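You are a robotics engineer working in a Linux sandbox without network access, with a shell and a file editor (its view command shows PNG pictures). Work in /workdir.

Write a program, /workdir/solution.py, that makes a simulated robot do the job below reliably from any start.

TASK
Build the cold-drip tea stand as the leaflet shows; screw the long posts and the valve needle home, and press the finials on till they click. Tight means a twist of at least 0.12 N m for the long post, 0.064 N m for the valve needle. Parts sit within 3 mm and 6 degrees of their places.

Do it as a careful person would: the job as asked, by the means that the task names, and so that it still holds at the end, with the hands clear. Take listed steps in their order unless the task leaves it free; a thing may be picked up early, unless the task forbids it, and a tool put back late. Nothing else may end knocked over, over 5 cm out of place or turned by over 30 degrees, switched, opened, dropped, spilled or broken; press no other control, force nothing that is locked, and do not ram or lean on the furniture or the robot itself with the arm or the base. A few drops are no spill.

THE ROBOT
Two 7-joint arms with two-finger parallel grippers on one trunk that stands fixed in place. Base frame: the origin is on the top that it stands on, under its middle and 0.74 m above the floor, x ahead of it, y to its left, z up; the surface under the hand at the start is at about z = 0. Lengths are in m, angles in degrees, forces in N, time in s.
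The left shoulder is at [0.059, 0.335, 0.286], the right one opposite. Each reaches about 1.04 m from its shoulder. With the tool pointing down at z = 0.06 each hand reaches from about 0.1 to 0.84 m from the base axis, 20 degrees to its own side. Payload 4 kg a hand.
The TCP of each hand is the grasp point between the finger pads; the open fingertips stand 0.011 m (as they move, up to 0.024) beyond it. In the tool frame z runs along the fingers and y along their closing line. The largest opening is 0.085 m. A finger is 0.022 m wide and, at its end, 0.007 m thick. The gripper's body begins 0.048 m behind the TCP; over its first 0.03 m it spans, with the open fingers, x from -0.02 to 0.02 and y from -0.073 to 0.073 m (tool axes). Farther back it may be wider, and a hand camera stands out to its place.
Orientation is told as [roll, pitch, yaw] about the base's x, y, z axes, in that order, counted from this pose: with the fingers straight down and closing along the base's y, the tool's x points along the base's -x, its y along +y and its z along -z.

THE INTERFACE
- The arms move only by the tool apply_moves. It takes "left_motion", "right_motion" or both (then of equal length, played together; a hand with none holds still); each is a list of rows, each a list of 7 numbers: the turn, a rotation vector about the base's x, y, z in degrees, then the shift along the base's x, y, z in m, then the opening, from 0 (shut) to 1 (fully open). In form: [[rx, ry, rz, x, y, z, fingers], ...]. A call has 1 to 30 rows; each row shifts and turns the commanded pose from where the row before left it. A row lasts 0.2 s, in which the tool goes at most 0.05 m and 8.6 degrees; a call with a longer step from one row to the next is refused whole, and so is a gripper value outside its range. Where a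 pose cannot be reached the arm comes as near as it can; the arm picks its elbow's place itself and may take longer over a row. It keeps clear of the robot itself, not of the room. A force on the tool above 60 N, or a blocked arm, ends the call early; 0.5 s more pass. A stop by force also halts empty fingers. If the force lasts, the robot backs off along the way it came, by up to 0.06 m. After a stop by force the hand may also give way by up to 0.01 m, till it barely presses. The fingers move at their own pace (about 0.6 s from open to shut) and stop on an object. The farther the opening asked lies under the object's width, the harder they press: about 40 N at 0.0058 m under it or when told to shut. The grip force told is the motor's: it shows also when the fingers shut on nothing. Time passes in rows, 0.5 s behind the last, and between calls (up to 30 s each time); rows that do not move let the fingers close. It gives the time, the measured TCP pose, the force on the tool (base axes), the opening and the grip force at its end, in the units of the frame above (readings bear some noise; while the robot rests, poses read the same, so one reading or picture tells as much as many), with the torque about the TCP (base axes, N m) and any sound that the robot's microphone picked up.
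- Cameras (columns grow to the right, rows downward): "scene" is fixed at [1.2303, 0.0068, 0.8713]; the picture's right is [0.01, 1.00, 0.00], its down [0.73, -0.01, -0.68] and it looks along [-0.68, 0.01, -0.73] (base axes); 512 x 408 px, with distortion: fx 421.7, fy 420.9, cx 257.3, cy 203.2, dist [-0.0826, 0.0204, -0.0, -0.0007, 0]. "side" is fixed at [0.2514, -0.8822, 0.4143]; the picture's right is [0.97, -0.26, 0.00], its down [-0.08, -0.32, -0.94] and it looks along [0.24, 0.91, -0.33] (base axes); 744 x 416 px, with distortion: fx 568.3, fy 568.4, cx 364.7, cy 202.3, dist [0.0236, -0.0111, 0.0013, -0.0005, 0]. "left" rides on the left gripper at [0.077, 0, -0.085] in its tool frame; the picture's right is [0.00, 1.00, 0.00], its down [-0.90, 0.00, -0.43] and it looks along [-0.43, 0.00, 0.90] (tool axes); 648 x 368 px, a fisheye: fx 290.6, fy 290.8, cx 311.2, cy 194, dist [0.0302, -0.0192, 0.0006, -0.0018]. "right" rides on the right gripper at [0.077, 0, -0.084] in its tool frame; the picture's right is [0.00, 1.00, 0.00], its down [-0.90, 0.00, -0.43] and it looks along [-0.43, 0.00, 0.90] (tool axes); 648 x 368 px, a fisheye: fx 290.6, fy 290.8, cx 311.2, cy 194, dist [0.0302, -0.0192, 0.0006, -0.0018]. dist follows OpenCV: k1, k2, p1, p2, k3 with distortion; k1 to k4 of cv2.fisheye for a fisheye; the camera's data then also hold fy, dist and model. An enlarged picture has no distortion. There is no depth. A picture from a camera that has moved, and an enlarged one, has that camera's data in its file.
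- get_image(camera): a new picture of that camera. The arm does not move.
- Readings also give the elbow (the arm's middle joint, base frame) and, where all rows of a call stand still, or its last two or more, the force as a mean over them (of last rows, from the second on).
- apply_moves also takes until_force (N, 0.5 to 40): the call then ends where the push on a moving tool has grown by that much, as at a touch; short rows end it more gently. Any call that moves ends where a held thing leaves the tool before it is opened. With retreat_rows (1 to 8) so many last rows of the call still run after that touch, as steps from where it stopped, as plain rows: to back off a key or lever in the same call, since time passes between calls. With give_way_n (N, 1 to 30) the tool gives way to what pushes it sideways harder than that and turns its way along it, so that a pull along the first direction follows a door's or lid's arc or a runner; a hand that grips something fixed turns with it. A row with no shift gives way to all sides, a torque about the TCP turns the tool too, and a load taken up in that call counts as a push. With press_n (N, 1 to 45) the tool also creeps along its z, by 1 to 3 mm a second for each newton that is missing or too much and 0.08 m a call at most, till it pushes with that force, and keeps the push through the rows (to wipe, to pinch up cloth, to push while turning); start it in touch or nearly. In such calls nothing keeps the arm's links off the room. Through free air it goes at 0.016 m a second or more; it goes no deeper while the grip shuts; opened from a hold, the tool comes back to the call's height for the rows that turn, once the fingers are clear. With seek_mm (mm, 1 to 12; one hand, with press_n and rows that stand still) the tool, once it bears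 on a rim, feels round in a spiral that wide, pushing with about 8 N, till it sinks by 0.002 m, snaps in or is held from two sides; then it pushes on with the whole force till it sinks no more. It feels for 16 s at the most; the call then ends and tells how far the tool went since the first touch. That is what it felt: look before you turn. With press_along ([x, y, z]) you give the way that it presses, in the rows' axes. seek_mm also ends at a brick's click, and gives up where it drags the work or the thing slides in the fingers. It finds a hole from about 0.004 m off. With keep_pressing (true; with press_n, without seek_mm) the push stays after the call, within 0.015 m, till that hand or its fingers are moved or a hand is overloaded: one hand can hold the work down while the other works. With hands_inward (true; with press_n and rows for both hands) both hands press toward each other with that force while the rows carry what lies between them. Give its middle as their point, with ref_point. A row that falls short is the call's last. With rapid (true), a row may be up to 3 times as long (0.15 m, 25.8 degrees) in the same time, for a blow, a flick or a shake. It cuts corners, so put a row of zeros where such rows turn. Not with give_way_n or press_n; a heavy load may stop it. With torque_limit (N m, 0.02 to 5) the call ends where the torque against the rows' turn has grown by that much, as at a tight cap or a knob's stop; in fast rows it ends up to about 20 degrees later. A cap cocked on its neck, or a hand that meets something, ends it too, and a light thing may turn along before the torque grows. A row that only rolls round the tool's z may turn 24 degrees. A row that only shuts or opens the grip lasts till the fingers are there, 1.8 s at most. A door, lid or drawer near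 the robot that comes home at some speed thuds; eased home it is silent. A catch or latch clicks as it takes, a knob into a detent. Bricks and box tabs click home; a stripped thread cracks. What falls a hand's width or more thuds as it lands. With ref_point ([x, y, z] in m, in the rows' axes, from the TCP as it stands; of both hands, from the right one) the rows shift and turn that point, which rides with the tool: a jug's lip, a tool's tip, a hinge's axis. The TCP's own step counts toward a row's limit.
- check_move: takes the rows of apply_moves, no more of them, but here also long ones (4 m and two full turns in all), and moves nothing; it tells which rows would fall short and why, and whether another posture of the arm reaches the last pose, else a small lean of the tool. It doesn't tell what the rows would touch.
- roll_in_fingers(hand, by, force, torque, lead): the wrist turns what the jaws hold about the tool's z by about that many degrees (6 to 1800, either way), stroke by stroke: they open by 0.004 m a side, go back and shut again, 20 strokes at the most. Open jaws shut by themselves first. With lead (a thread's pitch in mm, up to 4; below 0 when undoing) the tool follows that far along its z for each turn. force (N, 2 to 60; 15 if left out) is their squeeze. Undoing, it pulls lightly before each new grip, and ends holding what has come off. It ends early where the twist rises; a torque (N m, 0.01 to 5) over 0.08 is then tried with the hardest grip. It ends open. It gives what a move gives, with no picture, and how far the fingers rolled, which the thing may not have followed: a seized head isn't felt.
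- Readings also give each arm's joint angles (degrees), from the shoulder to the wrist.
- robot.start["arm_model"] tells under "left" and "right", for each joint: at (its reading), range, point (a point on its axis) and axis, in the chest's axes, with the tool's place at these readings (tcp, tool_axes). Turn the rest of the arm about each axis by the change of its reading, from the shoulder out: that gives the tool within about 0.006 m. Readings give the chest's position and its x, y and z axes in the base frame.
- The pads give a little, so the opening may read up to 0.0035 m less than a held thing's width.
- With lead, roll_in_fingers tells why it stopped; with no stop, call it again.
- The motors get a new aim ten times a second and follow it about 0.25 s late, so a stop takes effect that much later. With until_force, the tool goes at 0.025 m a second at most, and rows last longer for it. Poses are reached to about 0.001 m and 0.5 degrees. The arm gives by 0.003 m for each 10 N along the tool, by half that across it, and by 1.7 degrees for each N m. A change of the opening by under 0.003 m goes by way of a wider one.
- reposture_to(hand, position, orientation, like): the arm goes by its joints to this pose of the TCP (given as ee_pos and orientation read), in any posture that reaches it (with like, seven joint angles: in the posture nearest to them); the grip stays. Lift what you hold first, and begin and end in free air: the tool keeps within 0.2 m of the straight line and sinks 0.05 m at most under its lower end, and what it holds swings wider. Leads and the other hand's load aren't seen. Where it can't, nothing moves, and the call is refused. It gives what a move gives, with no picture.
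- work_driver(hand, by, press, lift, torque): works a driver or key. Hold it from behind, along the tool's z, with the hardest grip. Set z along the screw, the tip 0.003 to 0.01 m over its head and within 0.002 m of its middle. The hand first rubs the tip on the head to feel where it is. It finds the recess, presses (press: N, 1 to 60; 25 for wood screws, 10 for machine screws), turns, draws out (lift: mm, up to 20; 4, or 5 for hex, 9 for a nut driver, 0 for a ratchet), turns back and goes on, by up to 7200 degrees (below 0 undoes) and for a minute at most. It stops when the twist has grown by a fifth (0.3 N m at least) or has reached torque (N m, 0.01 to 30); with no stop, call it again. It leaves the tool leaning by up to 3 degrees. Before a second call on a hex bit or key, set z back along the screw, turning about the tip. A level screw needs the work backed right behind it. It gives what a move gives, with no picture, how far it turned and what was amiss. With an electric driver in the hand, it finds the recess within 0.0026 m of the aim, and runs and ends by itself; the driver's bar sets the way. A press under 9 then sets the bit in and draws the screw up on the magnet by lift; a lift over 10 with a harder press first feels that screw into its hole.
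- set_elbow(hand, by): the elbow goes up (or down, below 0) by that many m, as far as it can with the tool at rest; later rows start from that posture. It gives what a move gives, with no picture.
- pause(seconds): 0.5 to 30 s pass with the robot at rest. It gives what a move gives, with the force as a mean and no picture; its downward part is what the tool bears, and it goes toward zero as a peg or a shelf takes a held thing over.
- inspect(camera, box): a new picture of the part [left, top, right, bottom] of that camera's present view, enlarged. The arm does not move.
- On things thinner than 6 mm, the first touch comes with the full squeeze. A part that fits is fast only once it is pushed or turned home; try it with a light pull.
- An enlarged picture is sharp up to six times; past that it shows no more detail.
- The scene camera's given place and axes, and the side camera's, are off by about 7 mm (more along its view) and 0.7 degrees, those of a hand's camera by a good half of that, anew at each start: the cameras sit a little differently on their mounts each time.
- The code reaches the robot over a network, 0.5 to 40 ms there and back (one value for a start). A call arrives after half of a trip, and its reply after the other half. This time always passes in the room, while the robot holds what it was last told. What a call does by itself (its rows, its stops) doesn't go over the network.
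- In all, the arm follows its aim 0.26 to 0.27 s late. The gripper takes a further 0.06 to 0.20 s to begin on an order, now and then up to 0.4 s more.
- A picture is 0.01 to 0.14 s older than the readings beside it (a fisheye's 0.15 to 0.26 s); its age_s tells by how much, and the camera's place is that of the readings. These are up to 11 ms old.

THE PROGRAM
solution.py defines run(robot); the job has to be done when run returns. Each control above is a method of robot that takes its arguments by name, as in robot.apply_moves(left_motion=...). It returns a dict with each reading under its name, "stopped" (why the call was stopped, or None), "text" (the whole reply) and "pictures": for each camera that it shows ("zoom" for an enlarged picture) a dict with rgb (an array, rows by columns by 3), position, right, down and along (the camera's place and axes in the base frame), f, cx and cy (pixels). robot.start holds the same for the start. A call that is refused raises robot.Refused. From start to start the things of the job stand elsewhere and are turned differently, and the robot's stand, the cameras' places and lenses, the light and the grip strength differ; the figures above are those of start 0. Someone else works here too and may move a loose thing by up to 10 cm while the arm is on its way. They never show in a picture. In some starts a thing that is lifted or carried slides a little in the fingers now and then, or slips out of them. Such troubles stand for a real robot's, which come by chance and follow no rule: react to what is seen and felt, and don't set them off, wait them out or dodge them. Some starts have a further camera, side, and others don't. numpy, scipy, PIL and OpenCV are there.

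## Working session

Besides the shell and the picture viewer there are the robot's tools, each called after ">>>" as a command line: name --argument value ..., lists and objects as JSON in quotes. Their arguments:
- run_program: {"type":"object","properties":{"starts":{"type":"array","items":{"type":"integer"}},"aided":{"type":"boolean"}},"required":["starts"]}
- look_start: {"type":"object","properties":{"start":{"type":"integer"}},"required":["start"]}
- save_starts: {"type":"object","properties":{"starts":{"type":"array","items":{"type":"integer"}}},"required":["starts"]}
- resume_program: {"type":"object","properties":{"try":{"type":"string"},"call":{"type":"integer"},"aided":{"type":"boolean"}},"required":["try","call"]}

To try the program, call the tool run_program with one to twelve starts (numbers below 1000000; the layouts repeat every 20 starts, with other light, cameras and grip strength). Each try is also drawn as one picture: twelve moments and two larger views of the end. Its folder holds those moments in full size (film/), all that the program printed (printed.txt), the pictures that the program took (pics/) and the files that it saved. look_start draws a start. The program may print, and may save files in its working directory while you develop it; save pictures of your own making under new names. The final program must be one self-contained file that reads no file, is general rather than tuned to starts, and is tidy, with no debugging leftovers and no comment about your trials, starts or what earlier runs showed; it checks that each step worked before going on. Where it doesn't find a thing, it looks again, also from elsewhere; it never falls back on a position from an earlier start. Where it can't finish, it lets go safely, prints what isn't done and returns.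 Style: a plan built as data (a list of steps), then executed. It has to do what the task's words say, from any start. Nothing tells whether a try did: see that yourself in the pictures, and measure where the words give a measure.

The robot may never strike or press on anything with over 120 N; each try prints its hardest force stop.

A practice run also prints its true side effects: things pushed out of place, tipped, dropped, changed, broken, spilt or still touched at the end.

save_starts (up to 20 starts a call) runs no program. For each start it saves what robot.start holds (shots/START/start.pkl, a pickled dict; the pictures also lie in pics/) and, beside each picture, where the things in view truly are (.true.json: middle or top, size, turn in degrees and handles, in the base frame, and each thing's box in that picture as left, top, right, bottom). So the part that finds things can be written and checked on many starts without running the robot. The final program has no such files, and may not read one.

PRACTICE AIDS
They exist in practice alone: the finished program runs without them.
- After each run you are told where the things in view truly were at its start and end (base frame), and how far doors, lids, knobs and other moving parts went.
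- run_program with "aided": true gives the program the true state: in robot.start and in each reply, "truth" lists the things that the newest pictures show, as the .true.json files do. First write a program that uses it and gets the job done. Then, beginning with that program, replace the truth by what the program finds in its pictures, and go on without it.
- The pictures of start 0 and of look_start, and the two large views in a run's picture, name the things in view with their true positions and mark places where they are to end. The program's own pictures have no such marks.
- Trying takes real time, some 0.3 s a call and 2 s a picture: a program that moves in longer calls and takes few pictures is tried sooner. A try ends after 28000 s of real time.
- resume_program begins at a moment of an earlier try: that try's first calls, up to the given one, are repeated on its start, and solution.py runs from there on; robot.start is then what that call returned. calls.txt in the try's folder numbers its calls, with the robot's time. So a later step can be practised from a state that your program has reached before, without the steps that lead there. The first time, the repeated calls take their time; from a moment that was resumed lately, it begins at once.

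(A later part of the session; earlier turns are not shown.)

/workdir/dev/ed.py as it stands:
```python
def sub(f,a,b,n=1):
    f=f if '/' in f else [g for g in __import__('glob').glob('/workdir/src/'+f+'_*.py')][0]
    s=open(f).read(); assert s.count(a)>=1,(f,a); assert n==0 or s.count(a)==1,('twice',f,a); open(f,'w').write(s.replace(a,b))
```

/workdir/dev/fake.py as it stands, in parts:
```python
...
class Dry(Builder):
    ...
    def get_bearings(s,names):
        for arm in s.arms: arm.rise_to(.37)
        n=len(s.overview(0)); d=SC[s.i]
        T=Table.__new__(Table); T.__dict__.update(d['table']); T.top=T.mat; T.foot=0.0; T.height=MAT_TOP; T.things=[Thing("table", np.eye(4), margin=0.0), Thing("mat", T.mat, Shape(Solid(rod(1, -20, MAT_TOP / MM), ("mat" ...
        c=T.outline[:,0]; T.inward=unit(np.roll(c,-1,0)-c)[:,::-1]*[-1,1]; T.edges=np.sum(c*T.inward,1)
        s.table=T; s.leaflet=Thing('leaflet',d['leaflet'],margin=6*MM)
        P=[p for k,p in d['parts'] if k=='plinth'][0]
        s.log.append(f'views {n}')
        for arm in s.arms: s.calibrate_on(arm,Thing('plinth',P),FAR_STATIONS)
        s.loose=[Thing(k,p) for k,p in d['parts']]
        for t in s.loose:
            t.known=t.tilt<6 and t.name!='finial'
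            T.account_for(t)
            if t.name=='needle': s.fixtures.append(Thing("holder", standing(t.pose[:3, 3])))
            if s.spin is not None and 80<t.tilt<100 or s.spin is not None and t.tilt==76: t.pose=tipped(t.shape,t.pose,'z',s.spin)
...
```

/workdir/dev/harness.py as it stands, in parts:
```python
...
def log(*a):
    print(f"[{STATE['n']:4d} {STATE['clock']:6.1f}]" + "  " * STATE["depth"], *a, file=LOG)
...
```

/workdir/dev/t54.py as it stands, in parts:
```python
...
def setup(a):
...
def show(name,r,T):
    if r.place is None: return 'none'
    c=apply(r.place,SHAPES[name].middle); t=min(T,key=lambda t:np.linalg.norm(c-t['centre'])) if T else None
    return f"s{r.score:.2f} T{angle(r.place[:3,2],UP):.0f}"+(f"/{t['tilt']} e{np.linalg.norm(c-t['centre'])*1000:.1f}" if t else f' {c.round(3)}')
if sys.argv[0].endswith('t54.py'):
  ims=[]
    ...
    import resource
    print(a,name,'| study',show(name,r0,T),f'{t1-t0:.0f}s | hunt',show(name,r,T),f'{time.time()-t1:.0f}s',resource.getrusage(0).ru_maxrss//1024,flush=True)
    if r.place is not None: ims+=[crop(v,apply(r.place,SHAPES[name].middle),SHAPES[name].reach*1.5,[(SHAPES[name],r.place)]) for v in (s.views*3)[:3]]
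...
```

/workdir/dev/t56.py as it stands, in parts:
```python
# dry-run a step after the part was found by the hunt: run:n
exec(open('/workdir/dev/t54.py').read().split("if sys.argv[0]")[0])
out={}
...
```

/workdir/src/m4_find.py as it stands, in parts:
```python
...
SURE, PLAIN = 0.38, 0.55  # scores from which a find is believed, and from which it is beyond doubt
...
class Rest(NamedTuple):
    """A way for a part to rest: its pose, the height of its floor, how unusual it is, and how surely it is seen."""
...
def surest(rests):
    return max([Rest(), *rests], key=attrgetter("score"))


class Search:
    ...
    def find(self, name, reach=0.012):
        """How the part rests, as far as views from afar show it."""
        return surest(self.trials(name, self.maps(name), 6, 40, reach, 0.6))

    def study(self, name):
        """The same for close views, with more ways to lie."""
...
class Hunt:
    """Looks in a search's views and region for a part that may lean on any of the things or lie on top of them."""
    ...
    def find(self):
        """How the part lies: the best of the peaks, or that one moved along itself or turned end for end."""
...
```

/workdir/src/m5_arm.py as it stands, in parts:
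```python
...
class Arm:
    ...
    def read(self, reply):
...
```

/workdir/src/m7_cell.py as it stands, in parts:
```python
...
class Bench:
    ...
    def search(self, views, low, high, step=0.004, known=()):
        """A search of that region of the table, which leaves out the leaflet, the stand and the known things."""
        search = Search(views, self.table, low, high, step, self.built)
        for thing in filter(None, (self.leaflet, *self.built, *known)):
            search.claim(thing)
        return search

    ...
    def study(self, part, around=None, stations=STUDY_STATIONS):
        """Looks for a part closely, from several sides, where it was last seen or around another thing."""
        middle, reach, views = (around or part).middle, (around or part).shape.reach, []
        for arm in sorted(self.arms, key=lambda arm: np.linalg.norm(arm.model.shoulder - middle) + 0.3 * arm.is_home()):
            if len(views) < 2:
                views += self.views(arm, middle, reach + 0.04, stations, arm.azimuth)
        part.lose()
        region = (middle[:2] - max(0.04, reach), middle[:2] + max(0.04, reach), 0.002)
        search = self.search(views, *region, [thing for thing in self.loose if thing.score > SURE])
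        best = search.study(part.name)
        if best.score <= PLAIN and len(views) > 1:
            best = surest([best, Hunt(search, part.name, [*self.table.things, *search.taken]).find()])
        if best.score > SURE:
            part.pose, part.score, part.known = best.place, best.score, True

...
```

```bash
cd /workdir; sed -i "s/'leaflet',d\['leaflet'\],margin=6\*MM/'leaflet',d['leaflet'],margin=4*MM/" dev/fake.py; (OMP_NUM_THREADS=1 python3 dev/fake.py 0 1 2 3 4 5 6 7 8 9 > /tmp/a.txt 2>&1 & OMP_NUM_THREADS=1 python3 dev/fake.py 10 11 12 13 14 15 16 17 18 19 > /tmp/b.txt 2>&1; wait); cat /tmp/a.txt /tmp/b.txt | cut -c1-330
```

```text
0 views 6 c3 c3 c3 c3 long :L long :L coast:L20<7/7> (down T0) coast:L beake:L<3/3> shelf:L dripp:L strai:L20 sprea:L short:L short:L shelf:R<4/5> finia:L finia:L tank:L needl:L20 needl:L lid:L | robot 722s calls 333 pics 76 rep 3 q7 -96..97 cpu 24s
1 views 6 c3 c3 c3 c3 long :L long :L coast:R<4/5> beake:R<5/6> shelf:R<1/5> dripp:L10<1/1> strai:L sprea:L short:L short:R-60 (down T0) short:R shelf:L finia:R60 (down T0) finia:L finia:R<8/9> tank:L20 needl:L20 needl:L lid:L20 | robot 810s calls 359 pics 84 rep 2 q7 -103..97 cpu 42s
2 views 6 c3 c3 c3 c3 long :L long :L coast:L30<6/9> (down T0) coast:L beake:L10<1/2> shelf:L dripp:L strai:L sprea:L10 short:L short:L shelf:R<5/5> finia:L finia:L-10 tank:L needl:L20 needl:L lid:R30<6/10> | robot 743s calls 338 pics 79 rep 2 q7 -100..97 cpu 26s
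3 views 6 c3 c3 c3 c3 long :L long :L coast:L beake:L shelf:L dripp:L30 strai:L sprea:L short:L short:R<11/11> shelf:R<4/5> finia:L finia:R-10 tank:L30<7/8> needl:L20 needl:L lid:L10 | robot 746s calls 330 pics 77 rep 5 q7 -104..97 cpu 21s
4 views 6 c3 c3 c3 c3 long :L long :L coast:L beake:L shelf:L dripp:L10 strai:L sprea:L short:R<10/11> short:L-90 (down T90) short:L-60 (down T0) short:L shelf:L<4/5> finia:L finia:L tank:L20<2/4> needl:L20 needl:L lid:R20<10/10> | robot 793s calls 355 pics 87 rep 3 q7 -98..97 cpu 36s
5 views 6 c3 c3 c3 c3 long :L long :L coast:L<2/2> beake:R<6/7> shelf:R<1/5> dripp:L10 strai:L30 sprea:L short:L short:L shelf:L finia:L finia:L tank:L needl:L20 needl:L lid:L20<3/4> | robot 722s calls 328 pics 77 rep 3 q7 -103..96 cpu 21s
6 views 6 c3 c3 c3 c3 long :L long :L coast:L beake:L shelf:L dripp:L strai:L<1/1> sprea:L short:L-90 (down T90) short:R-60 (down T0) short:L (study 2) short:L-90<2/3> (down T90) short:R-60 (down T0) short:L shelf:L<4/5> finia:L finia:L tank:L-90<1/1> (down T90) tank:L-50 (down T0) tank:L needl:L20 needl:L lid:R30<9/10> | robot 
7 views 6 c3 c3 (slide [0.567 0.049] ['short post'] 2.7s) short:R (down T0) (slide [0.567 0.049] [] 0.2s) plint:L c3 c3 long :L long :L coast:R<9/10> beake:L shelf:L dripp:L strai:L10 sprea:L short:L short:L shelf:R<4/5> (study 2) finia:L (study 2) finia:L<2/2> tank:L needl:L20 needl:L lid:L-30 | robot 790s calls 353 pics 81 rep
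8 views 6 c3 c3 c3 c3 long :R long :L coast:L<5/6> beake:L<6/7> shelf:R dripp:L strai:L sprea:L-10 short:L short:L-10 shelf:R<4/5> finia:R finia:L-30 tank:L needl:L lid:L<5/7> | robot 721s calls 323 pics 72 rep 5 q7 -105..97 cpu 19s
9 views 6 c3 c3 c3 c3 long :L long :L coast:L40<9/10> (down T0) coast:L beake:R<7/8> shelf:R<1/5> dripp:L strai:L sprea:L10 short:L10 short:L-90 (down T90) short:L60 (down T0) short:R shelf:L finia:L finia:R tank:R needl:L20 needl:L lid:L20<2/3> | robot 860s calls 378 pics 89 rep 5 q7 -107..97 cpu 54s
10 views 6 c3 c3 c3 c3 long :L long :L coast:L<1/2> beake:R<8/8> shelf:R<1/5> dripp:L strai:R<5/6> sprea:L short:L short:L-90 (down T90) short:L60 (down T0) short:R shelf:L finia:L-30 finia:L tank:L needl:L10 needl:L lid:L10 | robot 802s calls 360 pics 84 rep 4 q7 -102..97 cpu 56s
11 views 6 c3 c3 c3 c3 long :L long :L coast:L beake:R20<4/11> shelf:R<1/5> dripp:L strai:L sprea:L60<10/11> (down T0) sprea:R<2/7> short:L short:L10 shelf:L finia:L-135 (down T90) finia:L60 (down T0) finia:L finia:L tank:L needl:L20 needl:L lid:L30<7/8> | robot 866s calls 378 pics 92 rep 6 q7 -103..97 cpu 66s
12 views 6 c3 c3 c3 c3 long :L long :R coast:L beake:R<9/10> shelf:R dripp:L-10 strai:L<6/6> sprea:L short:L short:R<1/11> shelf:R<4/5> finia:R<1/11> finia:R tank:L needl:L lid:L | robot 711s calls 321 pics 72 rep 3 q7 -102..97 cpu 16s
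13 views 6 c3 c3 c3 c3 long :L long :L coast:R<7/8> beake:L-20<8/9> shelf:L dripp:L-20 strai:L30<4/7> sprea:L-30 short:L<1/2> short:L shelf:R<4/5> finia:L finia:R<11/11> tank:L10 needl:L20 needl:L lid:L | robot 758s calls 333 pics 77 rep 4 q7 -102..97 cpu 20s
14 views 6 c3 c3 c3 c3 long :R long :L coast:L10<6/6> (down T0) coast:L beake:L shelf:L dripp:L strai:L20<5/6> sprea:L short:L short:R<2/12> shelf:R<5/5> finia:L finia:L tank:L needl:L20 needl:L lid:L30<5/5> | robot 736s calls 336 pics 76 rep 3 q7 -98..97 cpu 21s
15 views 6 c3 c3 c3 c3 long :R long :R coast:R30<3/10> (down T0) coast:R beake:R shelf:R dripp:L-10 strai:L<7/7> sprea:L-10 short:R short:L<7/8> shelf:R<4/5> finia:R finia:R-135 (down T90) finia:R60 (down T0) finia:L tank:L needl:L lid:L-10 | robot 805s calls 362 pics 87 rep 2 q7 -103..97 cpu 40s
16 views 6 c3 c3 c3 c3 long :L long :L coast:L<2/3> beake:R<6/6> shelf:R<1/5> dripp:L strai:L sprea:L30<1/6> short:L short:L shelf:L finia:L finia:L tank:L needl:L20 needl:L lid:L30<9/10> | robot 702s calls 323 pics 74 rep 3 q7 -103..97 cpu 21s
17 views 6 c3 c3 c3 c3 long :L long :L coast:L<1/2> beake:L shelf:L dripp:L strai:R<4/4> sprea:L10 short:L short:L shelf:R<4/5> finia:L finia:L tank:L needl:L10 needl:L lid:L20 | robot 706s calls 326 pics 74 rep 3 q7 -103..97 cpu 19s
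18 views 6 c3 c3 c3 c3 long :L long :L coast:L20<6/7> (down T0) coast:L beake:L shelf:L dripp:L20<1/2> strai:L sprea:L short:L short:R60 (down T0) short:L shelf:R<5/5> finia:L finia:L-20 tank:L needl:L20 needl:L lid:L | robot 772s calls 351 pics 81 rep 2 q7 -97..97 cpu 35s
19 views 6 c3 c3 c3 c3 long :L long :L coast:L30<1/7> (down T0) coast:L beake:R<7/7> shelf:R<1/5> dripp:L strai:L50 (down T0) strai:L sprea:L short:L (study 2) short:L-90 (down T90) short:L-70 (down T0) short:R shelf:R finia:L finia:L-135 (down T90) finia:L60 (down T0) finia:L tank:L<1/1> needl:L20 needl:L lid:L20 | robot 934s c
```

```bash
cd /workdir; cat > dev/t58.py <<'E'
# the whole study logic on logged studies whose rest score was not plain
exec(open('/workdir/dev/t54.py').read().split("if sys.argv[0]")[0])
cases=[]
for f in sorted(glob.glob(f'runs/{sys.argv[1]}_start*/log.txt')):
    run=f.split('/')[1]; seen=set(); n=None
    for l in open(f):
        if '> study' in l: n=int(l[1:5]); stand='stand(' in l
        m=re.search(r'found ([a-z ]+)\((.*?) .*s(\d\.\d\d) tilt',l)
        if m and float(m[3])<=0.6:
            key=(m[1],stand,tuple(round(float(x)/15) for x in m[2].split(',')))
            if key not in seen: cases.append(f'{run}:{n}')
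            seen.add(key)
for a in cases[int(sys.argv[2])::int(sys.argv[3])]:
    try: name,s,solids,T=setup(a)
    except Exception as e: print(a,'skip',repr(e)[:60]); continue
    t0=time.time(); r0=s.study(name); t1=time.time(); r=Hunt(s,name,solids).find() if r0.score<=PLAIN and len(s.views)>1 else Rest()
    print(a,name,len(s.views),'| study',show(name,r0,T),'| hunt',show(name,r,T),f'{time.time()-t1:.0f}s','HUNT' if r.score>max(r0.score,SURE) else '',flush=True)
E
(OMP_NUM_THREADS=1 timeout 560 python3 dev/t58.py '02[2-4]' 0 2 > /tmp/a.txt 2>&1 & OMP_NUM_THREADS=1 timeout 560 python3 dev/t58.py '02[2-4]' 1 2 > /tmp/b.txt 2>&1; wait); sort /tmp/a.txt /tmp/b.txt | cut -c1-150
```

```text
022_start223:352 finial 3 | study s0.48 T0/0 e1.4 | hunt s0.64 T15/0 e1.0 3s HUNT
022_start225:268 strainer 3 | study s0.56 T76/76 e1.1 | hunt none 0s 
022_start226:195 coaster 3 | study none | hunt s0.32 T76/0 e33.7 2s 
022_start226:57 tank 2 | study s0.47 T91/90 e3.0 | hunt s0.42 T91/90 e4.1 7s 
022_start226:668 tank 3 | study s0.45 T90/90 e1.7 | hunt s0.26 T90/90 e10.0 10s 
022_start226:693 tank 3 | study s0.61 T87/90 e0.9 | hunt none 0s 
022_start226:765 needle 3 | study s0.48 T88 [0.588 0.461 0.008] | hunt s0.69 T85 [0.589 0.461 0.007] 5s HUNT
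022_start236:261 strainer 3 | study none | hunt s0.11 T108/0 e25.6 5s 
023_start241:107 short post 3 | study s0.29 T93/61 e23.8 | hunt s0.70 T61/61 e1.3 5s HUNT
023_start241:350 strainer 3 | study s0.35 T180/162 e8.6 | hunt s0.65 T162/162 e1.5 5s HUNT
023_start241:409 strainer 3 | study s0.34 T180/162 e7.2 | hunt s0.63 T160/162 e1.3 5s HUNT
023_start241:46 short post 3 | study s0.32 T93/61 e22.6 | hunt s0.71 T61/61 e1.1 5s HUNT
023_start241:469 short post 3 | study s0.24 T89/60 e19.6 | hunt s0.57 T60/60 e0.7 5s HUNT
023_start241:77 short post 3 | study s0.25 T33/61 e19.3 | hunt s0.72 T62/61 e1.0 5s HUNT
023_start242:158 long post 3 | study s0.49 T91/90 e8.0 | hunt s0.67 T90/90 e0.7 6s HUNT
023_start242:444 strainer 3 | study s0.62 T76/76 e0.2 | hunt none 0s 
023_start242:719 needle 3 | study s0.52 T92 [0.624 0.329 0.021] | hunt s0.62 T95 [0.627 0.331 0.019] 5s HUNT
023_start242:740 needle 3 | study s0.49 T94 [0.631 0.339 0.021] | hunt s0.62 T103 [0.629 0.338 0.018] 5s HUNT
023_start243:277 long post 3 | study s0.59 T90/90 e0.5 | hunt none 0s 
023_start245:382 shelf 3 | study s0.48 T0/3 e2.1 | hunt s0.67 T3/3 e0.6 21s HUNT
023_start248:147 long post 3 | study s0.59 T90/90 e0.8 | hunt none 0s 
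023_start252:365 shelf 3 | study s0.32 T0/162 e9.0 | hunt s0.60 T17/162 e0.9 21s HUNT
023_start257:580 needle 3 | study s0.40 T89 [0.421 0.217 0.008] | hunt s0.66 T83 [0.422 0.214 0.006] 5s HUNT
024_start240:507 needle 3 | study s0.53 T90 [0.718 0.187 0.019] | hunt s0.68 T84 [0.717 0.187 0.014] 5s HUNT
024_start240:589 lid 3 | study none | hunt s0.17 T94/0 e31.8 4s 
024_start240:620 lid 3 | study s0.56 T0/0 e2.0 | hunt none 0s 
024_start241:1297 short post 3 | study s0.31 T94/61 e22.8 | hunt s0.69 T61/61 e0.5 6s HUNT
024_start241:443 short post 3 | study s0.25 T32/61 e19.8 | hunt s0.67 T62/61 e0.7 5s HUNT
024_start241:46 short post 3 | study s0.37 T87/61 e17.2 | hunt s0.73 T61/61 e0.9 5s HUNT
024_start241:493 short post 3 | study s0.23 T90/61 e25.1 | hunt s0.65 T61/61 e0.7 5s HUNT
024_start241:603 short post 3 | study s0.28 T92/61 e24.4 | hunt s0.66 T62/61 e0.7 5s HUNT
024_start241:633 short post 3 | study s0.32 T88/61 e18.1 | hunt s0.69 T61/61 e1.3 6s HUNT
024_start241:77 short post 3 | study s0.33 T85/61 e15.9 | hunt s0.68 T62/61 e1.3 5s HUNT
024_start243:267 shelf 3 | study s0.21 T0/0 e10.2 | hunt s0.20 T156/0 e30.3 22s 
024_start243:317 shelf 4 | study none | hunt s0.68 T26/26 e1.0 31s HUNT
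024_start248:201 long post 4 | study none | hunt s0.13 T49/0 e242.9 11s 
024_start248:752 tank 3 | study s0.53 T0/0 e0.9 | hunt s0.52 T0/0 e0.5 12s 
024_start248:821 needle 3 | study s0.50 T87 [0.521 0.296 0.017] | hunt s0.67 T83 [0.523 0.296 0.016] 7s HUNT
024_start250:315 beaker 3 | study s0.59 T0/0 e1.0 | hunt none 0s 
024_start250:350 beaker 4 | study none | hunt s0.12 T128/19 e18.3 6s 
024_start250:444 beaker 4 | study none | hunt s0.21 T8/19 e7.6 7s 
024_start250:724 beaker 4 | study none | hunt s0.14 T55/19 e19.2 7s 
024_start252:276 beaker 4 | study none | hunt s0.46 T0/0 e0.9 7s HUNT
024_start252:359 beaker 4 | study none | hunt s0.44 T0/0 e0.7 7s HUNT
024_start254:147 long post 4 | study s0.12 T0/0 e27.7 | hunt s0.65 T0/0 e0.7 12s HUNT
024_start256:317 beaker 4 | study s0.02 T0/16 e63.2 | hunt s0.46 T16/16 e1.3 8s HUNT
024_start256:400 beaker 4 | study none | hunt s0.46 T16/16 e0.9 8s HUNT
024_start256:530 strainer 3 | study s0.22 T78/112 e19.0 | hunt s0.52 T111/112 e0.3 6s HUNT
024_start256:609 strainer 4 | study s0.21 T76/112 e18.4 | hunt s0.52 T112/112 e0.7 10s HUNT
024_start256:786 strainer 3 | study s0.25 T73/112 e12.4 | hunt s0.63 T112/112 e0.7 6s HUNT
024_start256:869 strainer 3 | study s0.20 T74/112 e17.1 | hunt s0.20 T71/112 e6.6 7s 
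024_start257:187 coaster 3 | study none | hunt s0.15 T105/0 e27.0 2s 
024_start264:334 short post 3 | study s0.24 T59/90 e26.5 | hunt s0.75 T89/90 e0.5 6s HUNT
024_start264:578 needle 3 | study s0.58 T85 [0.61  0.354 0.017] | hunt none 0s 
024_start264:594 needle 3 | study s0.58 T84 [0.615 0.356 0.017] | hunt none 0s 
024_start267:370 spreader 3 | study s0.23 T180/0 e9.3 | hunt s0.80 T0/0 e0.7 3s HUNT
024_start267:735 needle 3 | study s0.40 T90 [0.453 0.184 0.009] | hunt s0.64 T96 [0.452 0.181 0.015] 7s HUNT
024_start267:808 needle 3 | study s0.46 T91 [0.451 0.179 0.01 ] | hunt s0.61 T94 [0.453 0.18  0.013] 7s HUNT
024_start271:1014 dripper 3 | study s0.20 T30/121 e5.1 | hunt s0.69 T121/121 e0.5 5s HUNT
024_start271:341 dripper 3 | study s0.28 T63/121 e5.8 | hunt s0.69 T120/121 e1.1 6s HUNT
024_start271:370 dripper 3 | study s0.25 T64/121 e7.1 | hunt s0.73 T119/121 e0.7 6s HUNT
024_start271:400 dripper 3 | study s0.21 T30/121 e5.9 | hunt s0.73 T119/121 e0.7 6s HUNT
024_start271:429 dripper 4 | study none | hunt s0.22 T113/121 e23.0 7s 
024_start271:493 dripper 3 | study s0.24 T158/121 e4.3 | hunt s0.69 T121/121 e0.7 5s HUNT
024_start271:524 dripper 3 | study s0.21 T31/121 e5.7 | hunt s0.68 T120/121 e0.5 6s HUNT
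024_start271:674 dripper 4 | study none | hunt s0.24 T65/121 e26.6 7s 
024_start271:738 dripper 3 | study s0.24 T158/121 e3.4 | hunt s0.68 T118/121 e1.5 5s HUNT
024_start271:919 dripper 4 | study none | hunt s0.15 T108/121 e24.7 7s 
```

```bash
cd /workdir; cat > /tmp/e.py <<'E'
exec(open('/workdir/dev/ed.py').read())
sub('m7','''            best = surest([best, Hunt(search, part.name, [*self.table.things, *search.taken]).find()])
''','''            leaning = Hunt(search, part.name, [*self.table.things, *search.taken]).find()
            best = leaning if leaning.score > best.score + 0.2 * (best.level and best.score > SURE) else best
''')
E
python3 /tmp/e.py; sed -n 158,176p src/m7_cell.py; ./build.sh dev TROUBLES=14 CLOCK=2300 EXTRA=dev/drops.py; rm -rf src_025; cp -r src src_025
```

```text
                return

    def study(self, part, around=None, stations=STUDY_STATIONS):
        """Looks for a part closely, from several sides, where it was last seen or around another thing."""
        middle, reach, views = (around or part).middle, (around or part).shape.reach, []
        for arm in sorted(self.arms, key=lambda arm: np.linalg.norm(arm.model.shoulder - middle) + 0.3 * arm.is_home()):
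            if len(views) < 2:
                views += self.views(arm, middle, reach + 0.04, stations, arm.azimuth)
        part.lose()
        region = (middle[:2] - max(0.04, reach), middle[:2] + max(0.04, reach), 0.002)
        search = self.search(views, *region, [thing for thing in self.loose if thing.score > SURE])
        best = search.study(part.name)
        if best.score <= PLAIN and len(views) > 1:
            leaning = Hunt(search, part.name, [*self.table.things, *search.taken]).find()
            best = leaning if leaning.score > best.score + 0.2 * (best.level and best.score > SURE) else best
        if best.score > SURE:
            part.pose, part.score, part.known = best.place, best.score, True

    def confirm(self, arm, part):
2738 lines
```

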